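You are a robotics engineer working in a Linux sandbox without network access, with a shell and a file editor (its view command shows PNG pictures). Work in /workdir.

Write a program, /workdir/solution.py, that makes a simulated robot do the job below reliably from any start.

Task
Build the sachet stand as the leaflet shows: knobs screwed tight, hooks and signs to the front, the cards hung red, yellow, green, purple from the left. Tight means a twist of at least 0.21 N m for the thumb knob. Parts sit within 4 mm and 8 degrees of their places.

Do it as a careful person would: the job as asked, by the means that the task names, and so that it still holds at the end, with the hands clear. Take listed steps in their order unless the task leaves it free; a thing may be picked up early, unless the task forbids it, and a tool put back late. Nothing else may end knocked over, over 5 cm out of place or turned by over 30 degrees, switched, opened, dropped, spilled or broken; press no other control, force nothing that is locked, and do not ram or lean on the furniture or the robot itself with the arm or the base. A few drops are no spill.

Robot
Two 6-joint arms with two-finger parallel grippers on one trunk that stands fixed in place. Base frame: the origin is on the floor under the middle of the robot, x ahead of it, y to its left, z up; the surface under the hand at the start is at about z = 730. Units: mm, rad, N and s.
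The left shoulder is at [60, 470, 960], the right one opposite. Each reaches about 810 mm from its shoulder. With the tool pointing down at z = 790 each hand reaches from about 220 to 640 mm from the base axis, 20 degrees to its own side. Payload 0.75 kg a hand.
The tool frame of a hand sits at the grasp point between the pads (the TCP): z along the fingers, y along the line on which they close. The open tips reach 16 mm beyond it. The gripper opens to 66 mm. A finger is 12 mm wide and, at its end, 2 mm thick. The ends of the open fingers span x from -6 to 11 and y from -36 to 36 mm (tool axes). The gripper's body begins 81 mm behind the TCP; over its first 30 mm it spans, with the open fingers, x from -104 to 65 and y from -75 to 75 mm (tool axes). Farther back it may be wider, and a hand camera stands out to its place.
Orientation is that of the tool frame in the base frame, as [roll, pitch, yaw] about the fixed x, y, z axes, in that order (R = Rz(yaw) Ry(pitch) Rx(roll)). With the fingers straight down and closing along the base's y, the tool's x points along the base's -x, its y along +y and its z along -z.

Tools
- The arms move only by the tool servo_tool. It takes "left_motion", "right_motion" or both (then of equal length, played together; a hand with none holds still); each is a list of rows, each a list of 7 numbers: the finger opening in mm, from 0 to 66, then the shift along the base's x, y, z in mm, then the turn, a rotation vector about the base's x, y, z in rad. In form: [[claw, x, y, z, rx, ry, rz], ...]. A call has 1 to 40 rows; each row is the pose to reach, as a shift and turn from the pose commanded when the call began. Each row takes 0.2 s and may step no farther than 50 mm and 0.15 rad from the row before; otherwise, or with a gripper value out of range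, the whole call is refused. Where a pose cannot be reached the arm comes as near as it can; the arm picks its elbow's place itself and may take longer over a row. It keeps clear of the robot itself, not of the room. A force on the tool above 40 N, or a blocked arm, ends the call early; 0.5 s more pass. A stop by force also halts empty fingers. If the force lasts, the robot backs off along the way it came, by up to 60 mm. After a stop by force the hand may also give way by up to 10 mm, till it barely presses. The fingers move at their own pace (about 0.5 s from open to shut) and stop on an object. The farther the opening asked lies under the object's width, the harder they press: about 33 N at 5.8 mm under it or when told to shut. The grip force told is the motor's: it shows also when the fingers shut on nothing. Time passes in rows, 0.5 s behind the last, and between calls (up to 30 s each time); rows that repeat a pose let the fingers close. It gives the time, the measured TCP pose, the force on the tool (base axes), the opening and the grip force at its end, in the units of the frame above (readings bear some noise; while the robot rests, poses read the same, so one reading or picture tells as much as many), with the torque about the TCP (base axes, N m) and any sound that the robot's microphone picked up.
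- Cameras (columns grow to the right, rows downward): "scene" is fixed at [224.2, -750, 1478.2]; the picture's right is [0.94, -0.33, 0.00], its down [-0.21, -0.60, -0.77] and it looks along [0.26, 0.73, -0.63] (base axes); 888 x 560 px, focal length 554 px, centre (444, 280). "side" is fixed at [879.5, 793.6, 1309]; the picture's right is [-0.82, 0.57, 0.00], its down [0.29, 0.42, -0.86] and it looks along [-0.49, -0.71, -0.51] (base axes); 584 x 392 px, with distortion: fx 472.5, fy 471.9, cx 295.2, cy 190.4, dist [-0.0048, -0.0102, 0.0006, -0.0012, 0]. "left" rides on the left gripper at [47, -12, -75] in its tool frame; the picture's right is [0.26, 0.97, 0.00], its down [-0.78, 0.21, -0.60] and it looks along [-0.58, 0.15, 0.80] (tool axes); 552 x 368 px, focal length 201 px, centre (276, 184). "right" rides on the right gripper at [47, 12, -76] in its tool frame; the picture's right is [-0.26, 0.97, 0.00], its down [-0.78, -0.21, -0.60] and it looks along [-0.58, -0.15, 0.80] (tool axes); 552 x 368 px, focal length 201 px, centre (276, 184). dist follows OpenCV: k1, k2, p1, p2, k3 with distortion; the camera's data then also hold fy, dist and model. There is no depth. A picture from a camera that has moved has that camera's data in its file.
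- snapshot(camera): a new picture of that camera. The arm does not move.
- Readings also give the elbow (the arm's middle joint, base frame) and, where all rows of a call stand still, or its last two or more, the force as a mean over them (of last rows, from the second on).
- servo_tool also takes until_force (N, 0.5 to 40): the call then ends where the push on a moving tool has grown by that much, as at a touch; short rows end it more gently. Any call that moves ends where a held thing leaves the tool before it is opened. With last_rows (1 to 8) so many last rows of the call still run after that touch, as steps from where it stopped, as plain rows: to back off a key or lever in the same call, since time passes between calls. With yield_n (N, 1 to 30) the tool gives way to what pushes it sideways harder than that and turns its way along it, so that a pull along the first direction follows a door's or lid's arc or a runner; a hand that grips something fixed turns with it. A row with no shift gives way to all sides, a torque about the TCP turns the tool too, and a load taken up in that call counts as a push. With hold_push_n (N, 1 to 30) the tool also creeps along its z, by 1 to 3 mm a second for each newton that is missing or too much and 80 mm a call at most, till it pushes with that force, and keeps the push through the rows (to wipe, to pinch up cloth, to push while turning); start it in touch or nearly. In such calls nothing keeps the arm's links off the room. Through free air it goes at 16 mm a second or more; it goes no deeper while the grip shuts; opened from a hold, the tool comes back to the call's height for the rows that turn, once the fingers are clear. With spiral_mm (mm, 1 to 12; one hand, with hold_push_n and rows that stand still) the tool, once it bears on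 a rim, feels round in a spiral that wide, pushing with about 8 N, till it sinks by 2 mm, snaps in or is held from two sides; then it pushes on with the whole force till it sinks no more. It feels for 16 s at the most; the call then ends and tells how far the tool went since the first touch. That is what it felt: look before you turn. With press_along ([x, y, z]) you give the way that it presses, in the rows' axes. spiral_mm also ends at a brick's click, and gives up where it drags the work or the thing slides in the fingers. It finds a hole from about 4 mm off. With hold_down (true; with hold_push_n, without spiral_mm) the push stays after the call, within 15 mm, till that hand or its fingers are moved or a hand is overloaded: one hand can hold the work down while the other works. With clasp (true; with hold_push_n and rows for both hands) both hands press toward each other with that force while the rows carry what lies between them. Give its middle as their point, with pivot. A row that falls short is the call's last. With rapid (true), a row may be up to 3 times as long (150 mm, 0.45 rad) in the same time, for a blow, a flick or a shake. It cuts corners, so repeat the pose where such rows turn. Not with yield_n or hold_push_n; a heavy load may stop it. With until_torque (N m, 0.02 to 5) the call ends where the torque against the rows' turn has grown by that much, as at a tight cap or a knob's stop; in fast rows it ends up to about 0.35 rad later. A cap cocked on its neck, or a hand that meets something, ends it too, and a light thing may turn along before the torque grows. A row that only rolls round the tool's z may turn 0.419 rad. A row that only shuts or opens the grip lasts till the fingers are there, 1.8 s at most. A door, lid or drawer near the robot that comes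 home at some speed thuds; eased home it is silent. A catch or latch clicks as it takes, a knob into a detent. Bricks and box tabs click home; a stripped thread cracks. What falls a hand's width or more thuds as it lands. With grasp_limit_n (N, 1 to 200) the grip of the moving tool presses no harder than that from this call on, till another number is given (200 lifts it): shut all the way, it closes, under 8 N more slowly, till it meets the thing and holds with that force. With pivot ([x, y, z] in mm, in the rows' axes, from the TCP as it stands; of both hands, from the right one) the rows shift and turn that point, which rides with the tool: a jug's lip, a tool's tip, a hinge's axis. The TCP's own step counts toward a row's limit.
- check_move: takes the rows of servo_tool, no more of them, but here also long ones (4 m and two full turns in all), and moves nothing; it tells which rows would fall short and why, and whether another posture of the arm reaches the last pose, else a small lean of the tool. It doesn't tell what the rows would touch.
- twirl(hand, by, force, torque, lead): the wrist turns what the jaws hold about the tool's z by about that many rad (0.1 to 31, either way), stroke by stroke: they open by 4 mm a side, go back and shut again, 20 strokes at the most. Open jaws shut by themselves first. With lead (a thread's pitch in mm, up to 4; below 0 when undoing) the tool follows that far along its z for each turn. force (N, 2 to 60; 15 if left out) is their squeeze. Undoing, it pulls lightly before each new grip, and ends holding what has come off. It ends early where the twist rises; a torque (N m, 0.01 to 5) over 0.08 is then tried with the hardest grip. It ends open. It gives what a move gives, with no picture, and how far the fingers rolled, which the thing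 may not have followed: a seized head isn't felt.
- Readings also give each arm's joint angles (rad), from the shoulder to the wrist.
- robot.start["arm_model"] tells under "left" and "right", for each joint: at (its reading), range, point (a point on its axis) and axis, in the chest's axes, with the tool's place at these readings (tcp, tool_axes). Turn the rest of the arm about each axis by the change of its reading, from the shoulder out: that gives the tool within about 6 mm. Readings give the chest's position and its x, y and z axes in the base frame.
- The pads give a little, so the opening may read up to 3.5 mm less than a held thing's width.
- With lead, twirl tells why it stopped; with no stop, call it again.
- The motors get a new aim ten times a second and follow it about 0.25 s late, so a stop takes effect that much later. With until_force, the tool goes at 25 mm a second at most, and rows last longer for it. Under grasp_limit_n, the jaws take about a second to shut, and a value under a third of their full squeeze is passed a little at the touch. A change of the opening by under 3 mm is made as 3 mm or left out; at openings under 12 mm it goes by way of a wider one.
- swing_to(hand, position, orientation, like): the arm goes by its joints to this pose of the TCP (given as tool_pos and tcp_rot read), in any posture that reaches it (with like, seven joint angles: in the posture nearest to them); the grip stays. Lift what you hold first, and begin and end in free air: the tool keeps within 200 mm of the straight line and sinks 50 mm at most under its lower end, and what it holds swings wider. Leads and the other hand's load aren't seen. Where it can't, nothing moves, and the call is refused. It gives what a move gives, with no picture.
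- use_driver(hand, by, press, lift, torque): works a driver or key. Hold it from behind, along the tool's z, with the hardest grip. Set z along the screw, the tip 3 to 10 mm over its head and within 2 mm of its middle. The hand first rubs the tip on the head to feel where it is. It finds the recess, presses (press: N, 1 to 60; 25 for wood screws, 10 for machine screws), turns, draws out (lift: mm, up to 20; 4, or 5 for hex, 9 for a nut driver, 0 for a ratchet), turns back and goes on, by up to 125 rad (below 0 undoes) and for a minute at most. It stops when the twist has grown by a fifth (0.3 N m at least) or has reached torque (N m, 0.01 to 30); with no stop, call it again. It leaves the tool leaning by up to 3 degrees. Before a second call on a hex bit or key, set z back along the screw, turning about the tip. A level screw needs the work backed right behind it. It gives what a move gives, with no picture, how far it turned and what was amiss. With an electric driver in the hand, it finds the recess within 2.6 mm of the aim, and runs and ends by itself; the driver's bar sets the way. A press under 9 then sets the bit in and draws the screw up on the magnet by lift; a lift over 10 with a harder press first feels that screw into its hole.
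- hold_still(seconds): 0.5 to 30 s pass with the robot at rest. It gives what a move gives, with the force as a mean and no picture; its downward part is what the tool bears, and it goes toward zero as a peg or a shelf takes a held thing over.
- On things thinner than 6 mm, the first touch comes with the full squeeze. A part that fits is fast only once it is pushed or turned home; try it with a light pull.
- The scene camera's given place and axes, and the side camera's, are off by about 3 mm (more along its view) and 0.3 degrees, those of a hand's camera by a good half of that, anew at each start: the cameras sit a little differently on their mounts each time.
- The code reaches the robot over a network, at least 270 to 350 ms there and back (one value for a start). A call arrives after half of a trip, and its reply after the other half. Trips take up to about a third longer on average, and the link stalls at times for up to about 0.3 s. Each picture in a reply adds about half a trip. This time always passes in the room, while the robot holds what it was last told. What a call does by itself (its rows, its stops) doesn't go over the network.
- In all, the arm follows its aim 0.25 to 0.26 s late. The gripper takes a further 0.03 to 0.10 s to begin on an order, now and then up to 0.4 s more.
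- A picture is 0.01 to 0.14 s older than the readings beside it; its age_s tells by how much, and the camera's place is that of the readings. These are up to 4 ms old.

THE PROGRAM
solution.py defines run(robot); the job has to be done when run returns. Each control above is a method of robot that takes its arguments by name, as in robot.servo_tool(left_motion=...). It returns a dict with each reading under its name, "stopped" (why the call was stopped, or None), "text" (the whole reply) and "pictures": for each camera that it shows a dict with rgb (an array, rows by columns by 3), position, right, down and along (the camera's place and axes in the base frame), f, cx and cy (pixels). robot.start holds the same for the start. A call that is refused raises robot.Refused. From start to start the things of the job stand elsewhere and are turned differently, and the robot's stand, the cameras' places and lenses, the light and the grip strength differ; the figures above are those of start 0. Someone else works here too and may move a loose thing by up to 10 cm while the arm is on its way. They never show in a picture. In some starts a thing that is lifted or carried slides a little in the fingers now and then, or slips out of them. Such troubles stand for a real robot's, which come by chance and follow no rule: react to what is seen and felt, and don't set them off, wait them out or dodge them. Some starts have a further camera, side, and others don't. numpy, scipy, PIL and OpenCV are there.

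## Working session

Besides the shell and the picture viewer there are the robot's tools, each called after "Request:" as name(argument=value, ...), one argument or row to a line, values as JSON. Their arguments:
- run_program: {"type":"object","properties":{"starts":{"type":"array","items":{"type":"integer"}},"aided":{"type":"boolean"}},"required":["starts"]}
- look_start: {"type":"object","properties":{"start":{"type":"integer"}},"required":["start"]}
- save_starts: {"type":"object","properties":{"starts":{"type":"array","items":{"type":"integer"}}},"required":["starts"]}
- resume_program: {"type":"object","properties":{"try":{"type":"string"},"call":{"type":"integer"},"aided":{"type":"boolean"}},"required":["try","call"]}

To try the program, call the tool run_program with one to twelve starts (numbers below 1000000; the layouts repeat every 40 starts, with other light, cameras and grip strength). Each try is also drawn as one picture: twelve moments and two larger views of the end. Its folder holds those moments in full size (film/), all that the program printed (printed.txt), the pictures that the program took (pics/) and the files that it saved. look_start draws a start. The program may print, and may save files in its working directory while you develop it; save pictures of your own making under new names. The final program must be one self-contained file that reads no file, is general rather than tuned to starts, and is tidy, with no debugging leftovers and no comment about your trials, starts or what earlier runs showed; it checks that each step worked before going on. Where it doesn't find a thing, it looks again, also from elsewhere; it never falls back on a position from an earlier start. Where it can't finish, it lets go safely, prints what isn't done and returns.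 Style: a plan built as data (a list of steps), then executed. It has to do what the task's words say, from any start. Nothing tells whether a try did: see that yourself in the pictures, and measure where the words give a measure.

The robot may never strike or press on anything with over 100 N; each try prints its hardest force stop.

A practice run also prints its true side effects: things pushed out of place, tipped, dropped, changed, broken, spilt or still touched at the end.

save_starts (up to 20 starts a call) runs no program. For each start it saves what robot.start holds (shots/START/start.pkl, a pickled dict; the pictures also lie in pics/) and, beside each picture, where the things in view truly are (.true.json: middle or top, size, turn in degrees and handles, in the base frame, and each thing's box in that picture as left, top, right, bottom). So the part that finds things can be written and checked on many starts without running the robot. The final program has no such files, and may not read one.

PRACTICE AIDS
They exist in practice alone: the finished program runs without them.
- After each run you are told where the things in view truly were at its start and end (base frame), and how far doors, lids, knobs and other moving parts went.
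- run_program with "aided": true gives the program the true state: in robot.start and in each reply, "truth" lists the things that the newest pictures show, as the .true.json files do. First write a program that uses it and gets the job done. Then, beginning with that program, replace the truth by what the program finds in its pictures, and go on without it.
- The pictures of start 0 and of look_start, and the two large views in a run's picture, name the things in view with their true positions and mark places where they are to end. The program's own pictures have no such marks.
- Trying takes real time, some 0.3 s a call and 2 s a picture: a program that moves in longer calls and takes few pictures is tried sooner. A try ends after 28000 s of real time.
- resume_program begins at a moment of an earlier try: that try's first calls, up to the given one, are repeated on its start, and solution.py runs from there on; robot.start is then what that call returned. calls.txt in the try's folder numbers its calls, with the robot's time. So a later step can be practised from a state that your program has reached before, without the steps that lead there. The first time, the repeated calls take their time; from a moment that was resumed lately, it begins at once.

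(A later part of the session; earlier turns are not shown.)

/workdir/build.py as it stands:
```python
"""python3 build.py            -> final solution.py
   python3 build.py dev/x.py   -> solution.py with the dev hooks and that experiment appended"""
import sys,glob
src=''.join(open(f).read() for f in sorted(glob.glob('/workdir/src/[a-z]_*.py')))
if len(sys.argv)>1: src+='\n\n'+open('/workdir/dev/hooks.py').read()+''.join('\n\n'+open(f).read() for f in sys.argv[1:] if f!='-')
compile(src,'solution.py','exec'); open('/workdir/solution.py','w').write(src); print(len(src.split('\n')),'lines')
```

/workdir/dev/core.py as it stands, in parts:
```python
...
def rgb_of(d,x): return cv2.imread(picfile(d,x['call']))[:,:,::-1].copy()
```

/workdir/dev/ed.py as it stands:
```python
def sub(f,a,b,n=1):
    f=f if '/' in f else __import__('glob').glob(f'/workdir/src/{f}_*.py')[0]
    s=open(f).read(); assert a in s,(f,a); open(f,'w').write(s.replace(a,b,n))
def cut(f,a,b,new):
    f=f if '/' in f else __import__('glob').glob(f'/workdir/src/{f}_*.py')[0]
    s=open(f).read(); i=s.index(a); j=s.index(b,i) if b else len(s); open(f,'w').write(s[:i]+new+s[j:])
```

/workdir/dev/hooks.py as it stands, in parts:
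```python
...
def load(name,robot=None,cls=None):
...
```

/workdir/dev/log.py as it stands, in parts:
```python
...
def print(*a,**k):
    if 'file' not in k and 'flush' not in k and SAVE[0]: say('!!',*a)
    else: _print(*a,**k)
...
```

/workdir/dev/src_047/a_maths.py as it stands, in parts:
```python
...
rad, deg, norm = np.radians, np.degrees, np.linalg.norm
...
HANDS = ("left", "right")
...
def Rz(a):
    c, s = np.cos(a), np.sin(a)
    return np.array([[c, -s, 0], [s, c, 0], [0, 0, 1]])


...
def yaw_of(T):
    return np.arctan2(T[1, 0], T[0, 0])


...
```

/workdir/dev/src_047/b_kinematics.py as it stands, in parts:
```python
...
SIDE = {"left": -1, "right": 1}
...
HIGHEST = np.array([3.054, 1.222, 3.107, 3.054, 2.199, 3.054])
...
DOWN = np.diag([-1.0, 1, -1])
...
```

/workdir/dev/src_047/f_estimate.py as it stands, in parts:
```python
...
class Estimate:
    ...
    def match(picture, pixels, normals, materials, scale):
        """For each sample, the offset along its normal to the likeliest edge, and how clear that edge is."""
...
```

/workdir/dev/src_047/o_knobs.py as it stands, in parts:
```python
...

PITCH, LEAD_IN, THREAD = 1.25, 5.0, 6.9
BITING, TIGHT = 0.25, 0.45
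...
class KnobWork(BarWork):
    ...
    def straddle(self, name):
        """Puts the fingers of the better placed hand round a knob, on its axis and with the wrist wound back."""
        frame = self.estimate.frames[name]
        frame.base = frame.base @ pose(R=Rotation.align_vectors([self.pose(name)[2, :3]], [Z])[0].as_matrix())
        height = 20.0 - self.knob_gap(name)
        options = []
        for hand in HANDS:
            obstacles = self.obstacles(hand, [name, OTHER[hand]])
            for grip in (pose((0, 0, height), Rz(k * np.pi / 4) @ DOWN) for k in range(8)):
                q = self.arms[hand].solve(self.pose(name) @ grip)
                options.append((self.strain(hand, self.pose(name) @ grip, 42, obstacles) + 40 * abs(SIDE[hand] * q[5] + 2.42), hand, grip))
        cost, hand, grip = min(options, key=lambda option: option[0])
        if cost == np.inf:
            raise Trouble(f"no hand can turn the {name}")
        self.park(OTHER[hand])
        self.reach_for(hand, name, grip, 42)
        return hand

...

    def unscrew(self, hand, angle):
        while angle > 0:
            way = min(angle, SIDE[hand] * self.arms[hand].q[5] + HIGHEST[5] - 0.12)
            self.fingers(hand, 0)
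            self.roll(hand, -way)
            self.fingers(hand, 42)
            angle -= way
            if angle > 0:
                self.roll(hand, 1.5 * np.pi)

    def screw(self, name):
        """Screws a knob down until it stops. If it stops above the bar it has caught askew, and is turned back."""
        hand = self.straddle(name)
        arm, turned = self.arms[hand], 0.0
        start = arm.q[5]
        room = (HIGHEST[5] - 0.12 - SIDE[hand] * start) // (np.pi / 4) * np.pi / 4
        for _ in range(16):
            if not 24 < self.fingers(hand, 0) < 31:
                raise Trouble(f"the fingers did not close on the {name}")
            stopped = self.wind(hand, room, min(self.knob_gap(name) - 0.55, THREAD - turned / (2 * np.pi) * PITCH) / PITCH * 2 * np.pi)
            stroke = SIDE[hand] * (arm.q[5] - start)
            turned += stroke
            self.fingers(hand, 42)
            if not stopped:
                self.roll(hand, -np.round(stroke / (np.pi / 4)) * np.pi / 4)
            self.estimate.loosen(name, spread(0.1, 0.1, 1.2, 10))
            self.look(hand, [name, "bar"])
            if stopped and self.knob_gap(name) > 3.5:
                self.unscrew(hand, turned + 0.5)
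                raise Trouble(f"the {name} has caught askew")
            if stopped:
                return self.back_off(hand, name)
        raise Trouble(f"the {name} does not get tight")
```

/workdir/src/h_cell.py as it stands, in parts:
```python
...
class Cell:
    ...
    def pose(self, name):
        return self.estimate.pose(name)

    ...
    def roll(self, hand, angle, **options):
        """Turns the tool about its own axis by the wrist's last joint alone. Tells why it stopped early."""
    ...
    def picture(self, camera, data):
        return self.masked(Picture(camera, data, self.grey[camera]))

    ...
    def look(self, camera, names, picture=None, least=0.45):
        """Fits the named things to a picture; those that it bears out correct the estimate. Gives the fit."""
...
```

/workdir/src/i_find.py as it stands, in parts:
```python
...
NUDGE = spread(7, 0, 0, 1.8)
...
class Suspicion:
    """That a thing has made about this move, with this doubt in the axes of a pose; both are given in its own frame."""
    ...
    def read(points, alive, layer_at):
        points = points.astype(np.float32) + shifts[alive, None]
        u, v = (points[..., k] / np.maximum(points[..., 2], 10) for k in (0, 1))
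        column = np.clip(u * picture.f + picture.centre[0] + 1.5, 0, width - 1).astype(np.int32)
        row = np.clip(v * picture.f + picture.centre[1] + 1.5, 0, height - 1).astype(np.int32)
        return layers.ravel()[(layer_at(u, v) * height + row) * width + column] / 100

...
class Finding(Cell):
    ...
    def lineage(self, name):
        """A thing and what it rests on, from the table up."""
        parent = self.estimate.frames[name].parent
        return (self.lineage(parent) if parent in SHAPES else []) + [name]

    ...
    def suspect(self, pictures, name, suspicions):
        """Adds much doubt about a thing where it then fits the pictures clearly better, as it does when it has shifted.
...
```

```bash
cd /workdir; cat > /tmp/e1.py <<'EOF'
exec(open('/workdir/dev/ed.py').read())
sub('o','''    def unscrew(self, hand, angle):
        while angle > 0:''','''    def stroke_room(self, hand):
        """How far the wrist can still roll clockwise, in whole faces of a knob."""
        return (HIGHEST[5] - 0.12 - SIDE[hand] * self.arms[hand].q[5]) // FACE * FACE

    def unscrew(self, hand, angle):
        while angle > 0:''')
sub('o','''                self.roll(hand, 1.5 * np.pi)''','''                self.roll(hand, min(6 * FACE, self.stroke_room(hand)))''')
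sub('o','''        start = arm.q[5]
        room = (HIGHEST[5] - 0.12 - SIDE[hand] * start) // (np.pi / 4) * np.pi / 4
''','''        start, room = arm.q[5], self.stroke_room(hand)
''')
sub('o','''-np.round(stroke / (np.pi / 4)) * np.pi / 4''','''-np.round(stroke / FACE) * FACE''')
sub('o','''Rz(k * np.pi / 4) @ DOWN''','''Rz(k * FACE) @ DOWN''')
sub('o','''PITCH, LEAD_IN, THREAD = 1.25, 5.0, 6.9''','''PITCH, LEAD_IN, THREAD, FACE = 1.25, 5.0, 6.9, np.pi / 4''')
EOF
python3 /tmp/e1.py; python3 build.py; cd dev; cat core.py | head -60; time python3 pushed.py ../runs/047_start6{3,4,7} 2>&1 | tail
```

```text
3026 lines
import glob as _g
exec(compile(''.join(open(f).read() for f in sorted(_g.glob('/workdir/src/[a-z]_*.py')))+'\n'+open('/workdir/dev/hooks.py').read(),'core','exec'))
SAVE[0]=False
def grid(ims,cols,out):
    h=max(i.shape[0] for i in ims); w=max(i.shape[1] for i in ims); M=np.zeros((-(-len(ims)//cols)*h,cols*w,3),np.uint8)
    for k,i in enumerate(ims): M[k//cols*h:k//cols*h+i.shape[0],k%cols*w:k%cols*w+i.shape[1]]=i
    cv2.imwrite(out,M)
def label(im,t): cv2.putText(im,t,(3,14),0,0.5,(0,255,255),1); return im
def rundir(n): return _g.glob('/workdir/runs/%03d_*'%n)[0]
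def replay(n,tag):
    d=rundir(n); c=load(_g.glob(f'{d}/o/{tag}*.pkl')[0]); x=c.extra
    f=_g.glob(f"{d}/pics/{x['call']:03d}_{x['camera']}.png")[0]
    data=dict(x['data'],rgb=cv2.imread(f)[:,:,::-1].copy())
    return c,c.picture(x['camera'],data),x['names']
def picfile(d,call):
    calls=[int(l.split()[0]) for l in open(f'{d}/calls.txt') if 'snapshot' in l]
    fs=sorted((f for f in _g.glob(f'{d}/pics/*.png') if not os.path.basename(f).startswith('000')),key=lambda f:int(os.path.basename(f).split('_')[0]))
    return fs[len(fs)-len(calls)+calls.index(call)]
def rgb_of(d,x): return cv2.imread(picfile(d,x['call']))[:,:,::-1].copy()
047_start63 278 pla 2.7; 324 p1 6.5; 347 p1 5.2; 384 p1 4.2; 419 p2 6.7; 508 k2 3.4; 602 k1 5.0; 690 h4 2.7; 729 h4 1.7; 763 h1 2.8; 797 h1 3.4; 832 h3 1.0; 862 h2 2.6; 1024 hea 6.9
047_start64 65 pla 2.5; 94 p1 7.1; 138 p1 2.1; 174 p2 6.9; 247 k2 4.3; 343 k1 5.4; 428 h2 4.2; 457 h2 4.2; 487 h3 5.4; 515 h3 3.7; 545 h1 5.0; 577 h4 5.3; 726 hea 6.3
047_start67 250 pla 5.1; 289 p1 6.6; 427 p1 2.3; 453 p1 1.7; 488 p1 1.0; 506 p1 1.7; 529 p1 0.7; 544 p1 1.9; 567 p1 1.4; 769 p1 1.7; 794 p1 1.2; 818 p1 -0.6; 879 p1 2.3; 904 p1 2.8; 928 p1 1.8; 957 p1 1.6; 980 p1 1.7; 1002 p1 1.8; 1035 p1 1.2; 1055 p1 0.9; 1077 p1 2.2; 1098 p1 1.1; 1123 p1 0.9; 1148 p1 1.2
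real	0m33.089s
user	0m52.513s
sys	0m0.415s
```

```bash
cd /workdir/dev; cat > pushed2.py <<'EOF'
# does the base suspicion in watch fire, and does it help?
exec(open('/workdir/dev/core.py').read())
import sys,glob,re
say=lambda *a,**k:None
def cases(d):
    prev=''
    for line in open(d+'/log.txt',errors='ignore'):
        m=re.match(r'\[(\d+) .*held (.*) in tool (.*) \| .*t(\d+) truth d\[(.*?)\] y(-?\d+) t(\d+) .*ref +d\[(.*?)\] y(-?\d+)',line)
        if not m: continue
        n=int(m[1]); xs=[(f,pickle.load(open(f,'rb'))) for k in range(n-4,n+1) for f in glob.glob(f'{d}/o/{k:04d}_*.pkl')]
        xs=sorted([(f,x) for f,x in xs if x['calls']==n],key=lambda v:os.path.getmtime(v[0])); xs=[(f,x) for f,x in xs if x['names']!=[m[2]] and x['camera'] in HANDS]
        if xs: yield n,xs,m[2],m[8],int(m[9])
for d in sys.argv[1:]:
    out=[];tot=0
    for n,xs,name,dref,yref in cases(d):
        c=load(xs[0][0]); h=[h for h in HANDS if c.arms[h].held==name][0]; pics={x['camera']:c.picture(x['camera'],dict(x['data'],rgb=rgb_of(d,x))) for f,x in xs}
        marks=[m for m in xs[0][1]['names'] if m!=name]
        if not marks: continue
        base=c.lineage(marks[0])[0]; T=c.pose(base); close=[pics[k] for k in (*c.witness,h) if k in pics]; tot+=1
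        if c.suspect(close,base,[Suspicion(NUDGE)]):
            for p in close: c.look(p.name,marks,p)
            U=c.pose(base); out.append('%d %s/%s moved %s yaw %.1f->%.1f (ref d[%s] y%d)'%(n,name,base,(U-T)[:3,3].round(1),deg(yaw_of(T)),deg(yaw_of(U)),dref,yref))
    print(d[-11:],tot,'\n   '.join(['']+out),flush=True)
EOF
(OMP_NUM_THREADS=1 timeout 560 python3 pushed2.py ../runs/047_start6{3,4,7} > /tmp/p1.txt 2>&1 &  OMP_NUM_THREADS=1 timeout 560 python3 pushed2.py ../runs/047_start{65,66,73,74} > /tmp/p2.txt 2>&1; wait); cat /tmp/p1.txt /tmp/p2.txt | cut -c1-170
```

```text
047_start63 71 
047_start64 57 
047_start67 130 
   340 post 1/foot moved [-3.5  5.8 -0. ] yaw -87.5->-83.7 (ref d[-4.3  7.6  0.1] y-83)
047_start65 66 
047_start66 93 
047_start73 12 
047_start74 113 
   325 bar/foot moved [ 0.9  0.6 -0. ] yaw -90.5->-90.8 (ref d[ 8.3  0.  -0. ] y-91)
```

```bash
cd /workdir/dev; (OMP_NUM_THREADS=1 timeout 500 python3 dryall.py 23 30 5 > /tmp/d1.txt 2>&1 & OMP_NUM_THREADS=1 timeout 500 python3 dryall.py 27 33 12 > /tmp/d2.txt 2>&1; wait); tail -n 20 /tmp/d1.txt /tmp/d2.txt | cut -c1-220
```

```text
==> /tmp/d1.txt <==
23 56s foot(357,-75,-92)  
30 27s foot(352,-3,-91)  
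5 48s foot(310,-152,-88)  

==> /tmp/d2.txt <==
27 55s foot(373,-61,-88)  
33 24s foot(338,24,-90)  
12 25s foot(337,-59,-89)  
```

```bash
cd /workdir; cat src/k_foot.py; cat src/a_maths.py | head -40; awk 'length>140' solution.py | wc -l;  awk 'length>130' solution.py | wc -l; awk 'length>120' solution.py | wc -l
```

```text
# ---------------------------------------------------------------- bringing the foot within reach

GYRATION, STRIDE, SOCKET_GRIP = 155.0, 25.0, 30.0
LEANS = np.array([[0, 0], [1, 0], [-1, 0], [0, 1], [0, -1]]) * np.sin(rad(30))
HOLDS = [(hand, np.array(socket, float), lean) for hand in HANDS for socket in SOCKETS for lean in LEANS]


def turned(vectors, yaw):
    c, s = np.cos(yaw), np.sin(yaw)
    return np.stack([c * vectors[..., 0] - s * vectors[..., 1], s * vectors[..., 0] + c * vectors[..., 1]], -1)


def dragged(states, sockets, shifts):
    """Where the foot (x, y, yaw) gets to when one of its sockets is pulled over the table like a pin."""
    lever = turned(sockets, states[:, 2])
    swing = (lever[:, 0] * shifts[:, 1] - lever[:, 1] * shifts[:, 0]) / (GYRATION ** 2 + (lever ** 2).sum(1))
    return np.c_[states[:, :2] + lever + shifts - turned(lever, swing), wrap(states[:, 2] + swing)]


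def half_depth(states):
    """How far the foot reaches from its middle along the base's x."""
    return 152 * np.abs(np.cos(states[..., 2])) + 62 * np.abs(np.sin(states[..., 2]))


def room_on_table(states, outlines):
    """The distance from the foot to the nearest of some rectangles, each given by its four corners."""
    own = states[:, None, :2] + turned(rectangle(0, 0, 304, 124)[None], states[:, None, 2])
    room = np.full(len(states), np.inf)
    for outline in outlines:
        sides = np.broadcast_to(unit(np.diff(outline[:3], axis=0)), (len(states), 2, 2))
        axes = np.concatenate([sides, unit(np.diff(own[:, :3], axis=1))], 1).transpose(0, 2, 1)
        a, b = own @ axes, outline @ axes
        room = np.minimum(room, np.maximum(a.min(1) - b.max(1), b.min(1) - a.max(1)).max(1))
    return room


def drag_plan(start, held, toll, graspable, arrived):
    """The cheapest row of (hold, foot state) to a good place; changes of grip and tight spots cost extra."""
    sockets = np.array([socket for _, socket, _ in HOLDS])
    strides = STRIDE * ring(0, 0, 1, 12)
    least = np.full((len(HOLDS), 64, 90, 90), 255, np.uint8)
    reached, regripped, waiting = np.zeros((0, 5), np.float32), np.zeros(least.shape[1:], bool), {}

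    def cells_of(nodes):
        return nodes[:, 3].astype(int), *(np.floor(nodes[:, :3] / [15, 15, rad(4)]).astype(int) % least.shape[1:]).T

    def queue(cost, states, hold, parents):
        nodes = np.c_[states, hold, parents].astype(np.float32)
        nodes = nodes[(least[cells_of(nodes)] > cost) & graspable(states, np.asarray(hold))]
        nodes = nodes[np.unique(np.ravel_multi_index(cells_of(nodes), least.shape), return_index=True)[1]]
        if len(nodes):
            least[cells_of(nodes)] = cost
            waiting.setdefault(cost, []).append(nodes)

    for hold in range(len(HOLDS)):
        queue(0 if hold == held else 8, start[None], [hold], [-1])
    while waiting and (cost := min(waiting)) < 220:
        nodes = np.vstack(waiting.pop(cost))
        nodes = nodes[least[cells_of(nodes)] == cost]
        tolls = toll(nodes[:, :3])
        nodes, tolls = nodes[tolls >= 0], tolls[tolls >= 0]
        (hold, *cells), numbers = cells_of(nodes), len(reached) + np.arange(len(nodes))
        reached = np.vstack([reached, nodes])
        misfit = arrived(nodes[:, :3])
        if len(nodes) and misfit.min() < 1:
            path, number = [], numbers[misfit.argmin()]
            while number >= 0:
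                path.insert(0, (int(reached[number, 3]), reached[number, :3].astype(float)))
                number = int(reached[number, 4])
            return path
        for extra in set(tolls.tolist()):
            each = np.repeat(np.flatnonzero(tolls == extra), len(strides))
            moved = dragged(nodes[each, :3], sockets[hold[each]], np.resize(strides, (len(each), 2)))
            queue(cost + 1 + extra, moved, hold[each], numbers[each])
        fresh = np.flatnonzero(~regripped[tuple(cells)])
        regripped[tuple(cells)] = True
        for other in range(len(HOLDS) if len(fresh) else 0):
            queue(cost + 8 + bool(HOLDS[other][2].any()), nodes[fresh, :3], np.full(len(fresh), other), numbers[fresh])
    return None


class FootWork(Hands):
    station = None

    def foot_state(self):
        T = self.pose("foot")
        return np.array([T[0, 3], T[1, 3], yaw_of(T)])

    def outline(self, name):
        return corners(placed(self.pose(name), SHAPES[name].boxes[:1]))[0, [0, 4, 6, 2], :2]

    def outlines(self):
        """What the foot must not run into on the table."""
        return [self.outline(n) for n in self.things() if n != "foot" and self.estimate.frames[n].parent is None]

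    def awkwardness(self, states):
        """How ill a place suits the stand: it should face the robot, near the table's edge, each stud in a hand's reach."""
        studs = states[:, None, :2] + turned(np.array(SOCKETS, float)[None], states[:, None, 2])
        reach = np.min([norm(studs - shoulder(hand)[:2], axis=2) for hand in HANDS], 0).max(1)
        yaw = wrap(states[:, 2] + np.pi / 2)
        overhang = self.edge + half_depth(states) - states[:, 0]
        cost = (states[:, 0] - self.edge) + 0.4 * np.abs(states[:, 1]) + 2 * np.abs(deg(yaw)) + 4 * np.maximum(reach - 540, 0)
        hooks = np.array([self.pose(n) for n in self.things() if "hook" in n])
        room = (np.abs(studs[:, :, None] - hooks[:, :2, 3]) * [0.7, 1]).max(3) - 45 * np.abs(hooks[:, 2, 0])
        cost += np.maximum(95 - room.min((1, 2)), 0)
        return cost + 4 * np.maximum(np.maximum(overhang, TRUNK_FRONT + 102 - states[:, 0]), 0) + 4 * np.maximum(6 - room_on_table(states, self.outlines()), 0)

    def least_awkwardness(self):
        x, y, yaw = np.meshgrid(self.edge + np.arange(64, 130, 6), np.arange(-300, 200, 5), rad(np.arange(-114, -65, 3)))
        return self.awkwardness(np.c_[x.ravel(), y.ravel(), yaw.ravel()]).min()

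    def socket_grips(self, hold):
        _, socket, lean = HOLDS[hold]
        approach = np.r_[lean, -np.sqrt(1 - lean @ lean)]
        return [grip_at(np.r_[socket, SOCKET_GRIP], closing, approach) for closing in (X, -X, Y, -Y) if closing @ approach == 0]

    def plan_drag(self, enough, barred, held, nudge, overhang):
        """The foot may nudge a tray a little, and hang over the table's edge a little: any farther and it catches there."""
        start, outlines = self.foot_state(), self.outlines()
        least = min(-nudge, room_on_table(start[None], outlines)[0] - 0.5)
        front = min(start[0] - half_depth(start) - 1, self.edge - overhang)
        back = max(start[0] + half_depth(start) + 1, self.fixed[1, 0, 0] - self.fixed[1, 4, 0] - 10)
        tall = np.array([self.pose(n)[:2, 3] for n in self.things() if "card" in n or "post" in n])
        shoulders, free, sockets, leans = map(np.array, zip(*[(shoulder(h), h in self.free_hands(), s, lean) for h, s, lean in HOLDS]))

        def toll(states):
            depth, room = half_depth(states), room_on_table(states, outlines)
            tolls = np.array([14, 5, 1, 0])[np.digitize(room, [-3, 3, 10])] + np.digitize(self.edge + depth - states[:, 0], [10, 20, 30])
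            return np.where((states[:, 0] - depth > front) & (states[:, 0] + depth < back) & (room > least), tolls, -1)

        def graspable(states, hold):
            point, lean = states[:, :2] + turned(sockets[hold], states[:, 2]), turned(leans[hold], states[:, 2])
            clear = free[hold] & (norm((point - 95 * lean)[:, None] - tall, axis=2).min(1, initial=999) > 95)
            clear &= point[:, 0] > TRUNK_FRONT + 62 + 55 * norm(lean, axis=1) + 200 * np.maximum(lean[:, 0], 0)
            for bad, state in barred:
                clear &= (hold != bad) | (norm(states[:, :2] - state[:2], axis=1) + 150 * np.abs(wrap(states[:, 2] - state[2])) > 22)
            return clear & (norm(point - 205 * lean - shoulders[hold, :2], axis=1) < 580)

        return drag_plan(start, held, toll, graspable, lambda states: self.awkwardness(states) / enough)

    def stroke(self, hand, grip, states):
        """Readings that carry a gripped socket through as many of these foot states as the arm can."""
        arm, obstacles, path = self.arms[hand], self.obstacles(hand, ["foot", OTHER[hand]]), []
        for x, y, yaw in states:
            q = arm.solve(flat(x, y, TABLE, yaw) @ grip)
            if joint_room(q) < 0.03 or path and np.abs(q - path[-1]).max() > 0.7 or self.clearance(hand, [q], obstacles, 46)[0] < 9:
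                break
            path.append(q)
        return path

    def leave_socket(self, hand):
        self.rest(hand)
        self.fingers(hand, 52)
        self.back_off(hand, "foot")
        self.estimate.loosen("foot", spread(1, 0, 0, 0.5))
        self.look(hand, self.near("foot", 450))

    def bring_foot(self):
        """Drags the heavy foot by its sockets to the station, a short way at a time."""
        enough, hold, grip, barred, plan = self.least_awkwardness() + 22, None, None, [], None
        for attempt in range(60):
            now = self.foot_state()
            if not plan or len(plan) == 1 or norm(now[:2] - plan[0][1][:2]) + 150 * abs(wrap(now[2] - plan[0][1][2])) > 14:
                plan = (self.plan_drag(enough + attempt, barred, hold, 8, 30)
                        or self.plan_drag(enough + attempt + 40, barred, hold, 18, 45))
            if plan is None:
                raise Trouble("there is no way to bring the foot within reach")
            while len(plan) > 1 and plan[0][0] != plan[1][0]:
                plan.pop(0)
            states = [now] + [state for _, state in takewhile(lambda node: node[0] == plan[0][0], plan[1:])]
            if hold is not None and (len(plan) == 1 or plan[0][0] != hold or not self.holds_on(HOLDS[hold][0], grip, states)):
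                self.leave_socket(HOLDS[hold][0])
                hold = None
            if len(plan) == 1:
                self.station = self.foot_state()
                return
            hand, socket, _ = HOLDS[plan[0][0]]
            if hold is None:
                grip = max(self.socket_grips(plan[0][0]), key=lambda g: self.stroke_merit(hand, g, states))
                feasible = len(self.stroke(hand, grip, states))
                if feasible < min(3, len(states)):
                    barred, plan = barred + [(plan[0][0], states[feasible])], None
                    continue
                self.park(OTHER[hand])
                self.reach_for(hand, "foot", grip, 52)
                if not 27 < self.fingers(hand, 0) < 36:
                    raise Lost("foot", "is not between the fingers")
                hold = plan[0][0]
            count = min(6, len(self.stroke(hand, grip, states)))
            plan = plan[max(count - 1, 0):]
            if count < 2 or self.pull(hand, socket, grip, states[:count]) < 8:
                barred, plan = barred + [(hold, states[1])], None
        raise Trouble("the foot did not get within reach")

    def holds_on(self, hand, grip, states):
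        """Tells whether the fingers are still low enough on the socket, and the arm can go on."""
        height = apply(self.arms[hand].true_pose(), PAD)[2] - TABLE
        return height < SOCKET_GRIP + 13 and len(self.stroke(hand, grip, states)) > 1

    def stroke_merit(self, hand, grip, states):
        path = self.stroke(hand, grip, states)
        return len(path) - 0.1 * max((abs(q[5]) for q in path), default=0)

    def pull(self, hand, socket, grip, states):
        """The foot holds the arm back, so the arm aims a little beyond; a stop by force only ends the stroke early."""
        arm, start = self.arms[hand], apply(self.arms[hand].true_pose(), PAD)
        poses = [flat(x, y, TABLE, yaw) @ grip for x, y, yaw in states]
        poses.append(shifted(poses[-1], 9 * unit(poses[-1][:3, 3] - poses[-2][:3, 3])))
        self.urge(hand, [arm.solve(between(a, b, share)) for a, b in zip(poses, poses[1:]) for share in (0.5, 1)])
        pad = apply(arm.true_pose(), PAD)
        yaw = states[np.argmin([norm(apply(T, PAD) - pad) for T in poses[:-1]])][2]
        self.estimate.put("foot", None, flat(*(pad[:2] - turned(socket, yaw)), TABLE, yaw), spread(0.5, 0.05, 0.1))
        self.estimate.loosen("foot", spread(5, 0, 0, 6), pose((*socket, 0)))
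        brushed = [tray for tray in TRAYS if room_on_table(np.array(states), [self.outline(tray)]).min() < 12]
        for tray in brushed:
            self.estimate.loosen(tray, spread(5, 0, 0, 2))
        if not 27 < arm.gap < 36:
            raise Lost("foot", "slipped out of the fingers")
        self.look(hand, ["foot", *brushed])
        picture = self.snap("scene")
        self.look("scene", ["foot", *brushed], picture)
        self.roll_call(picture)
        return norm(pad - start)
"""Builds the sachet stand with both arms, guided by the hand cameras."""
from collections import namedtuple
from contextlib import suppress
from dataclasses import dataclass, field, replace
from itertools import product, takewhile
from operator import itemgetter

import cv2
import numpy as np
from scipy.sparse.csgraph import dijkstra
from scipy.spatial.transform import Rotation

rad, deg, norm = np.radians, np.degrees, np.linalg.norm
X, Y, Z = np.eye(3)
HANDS = ("left", "right")
OTHER = {"left": "right", "right": "left"}
TABLE = 730.0


# ---------------------------------------------------------------- rigid motions

def pose(p=(0, 0, 0), R=None):
    T = np.eye(4)
    T[:3, 3] = p
    if R is not None:
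        T[:3, :3] = R
    return T


def skew(w):
    return np.array([[0, -w[2], w[1]], [w[2], 0, -w[0]], [-w[1], w[0], 0.0]])


def turn(w):
    angle = norm(w)
    if angle < 1e-12:
        return np.eye(3)
    K = skew(np.asarray(w) / angle)
    return np.eye(3) + np.sin(angle) * K + (1 - np.cos(angle)) * K @ K

11
39
110
```

```bash
cd /workdir; for s in 63 64 65 66 67 68 70 71 73 74; do echo "-- $s: $(grep -a '== 4 ' runs/047_start$s/log.txt | cut -c1-12)"; grep -a -B3 "slipped out" runs/047_start$s/log.txt | grep -av "  look \|look scene" | sed 's/the force on the tool passed its limit at/F/; s/(the readings.*//' | cut -c1-170; done
```

```text
-- 63: [250 482] ==
-- 64: [43 104] == 
-- 65: [160 343] ==
[59 142] pulled 39 (402.7 90.5 756.1 | 179.1 -2.0 122.6) gap 31.1 sq 23 F [-10.  24.   4.]
[59 142] foot (439.3 -24.3 730.0 | -0.0 -0.0 -58.0) [(0, 2), (15, 10)]
[60 146]   <servo_tool> row 6 (left hand): the held thing left the tool
[60 146] !! bring the foot within reach: the foot slipped out of the fingers
-- 66: [183 339] ==
-- 67: [226 453] ==
[36 97] pulled 115 (352.9 -30.7 760.1 | -179.8 29.8 94.5) gap 29.7 sq 31 F [-4. 21.  3.]
[36 97] foot (486.7 -40.5 730.0 | -0.0 0.0 -0.2) [(4, 5), (16, 4), (4, 11), (18, 11)]
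[37 102]   <servo_tool> row 10 (left hand): the held thing left the tool
[37 102] !! bring the foot within reach: the foot slipped out of the fingers
--
[60 148] pulled 64 (320.4 -103.0 760.9 | 178.5 29.5 110.9) gap 29.7 sq 32 F [ 2. 20.  2.]
[60 148] foot (452.3 -75.9 730.0 | -0.0 0.0 15.9) [(4, 2), (16, 4), (4, 13), (18, 11)]
[61 152] !! bring the foot within reach: the foot slipped out of the fingers
-- 68: [238 428] ==
[211 380] pulled 117 (459.6 84.0 754.6 | 179.7 29.2 159.0) gap 30.8 sq 31 F [ 12. -21.  -9.]
[212 384]   <servo_tool> row 11 (left hand): the held thing left the tool
[212 384] !! bring the foot within reach: the foot slipped out of the fingers
-- 70: [222 432] ==
[29 82]   verify foot 4.6 moved 0.1 -0.2 0.0 est [516. -17. 755.] y169 t0 truth d[ 1.3 -0.7 -0.2] y169 t0
[34 93] !! bring the foot within reach: the foot slipped out of the fingers
-- 71: [198 374] ==
-- 73: [146 258] ==
-- 74: [158 311] ==
[116 229] pulled 13 (353.1 56.9 760.1 | -179.3 28.9 -121.3) gap 27.6 sq 29 F [10. 18. -1.]
[116 229] foot (461.4 -25.1 730.0 | 0.0 0.0 -25.9) [(13, 4), (18, 13), (0, 1)]
[117 235]   <servo_tool> row 10 (right hand): F 40 N 
[117 235] !! bring the foot within reach: the foot slipped out of the fingers
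```

```bash
cd /workdir; python3 build.py dev/log.py; rm -rf dev/src_048; cp -r src dev/src_048; df -h /workdir | tail -1; du -sh runs
```

```text
3193 lines
/dev/vda        252G   15G   67G  18% /
13G	runs
```

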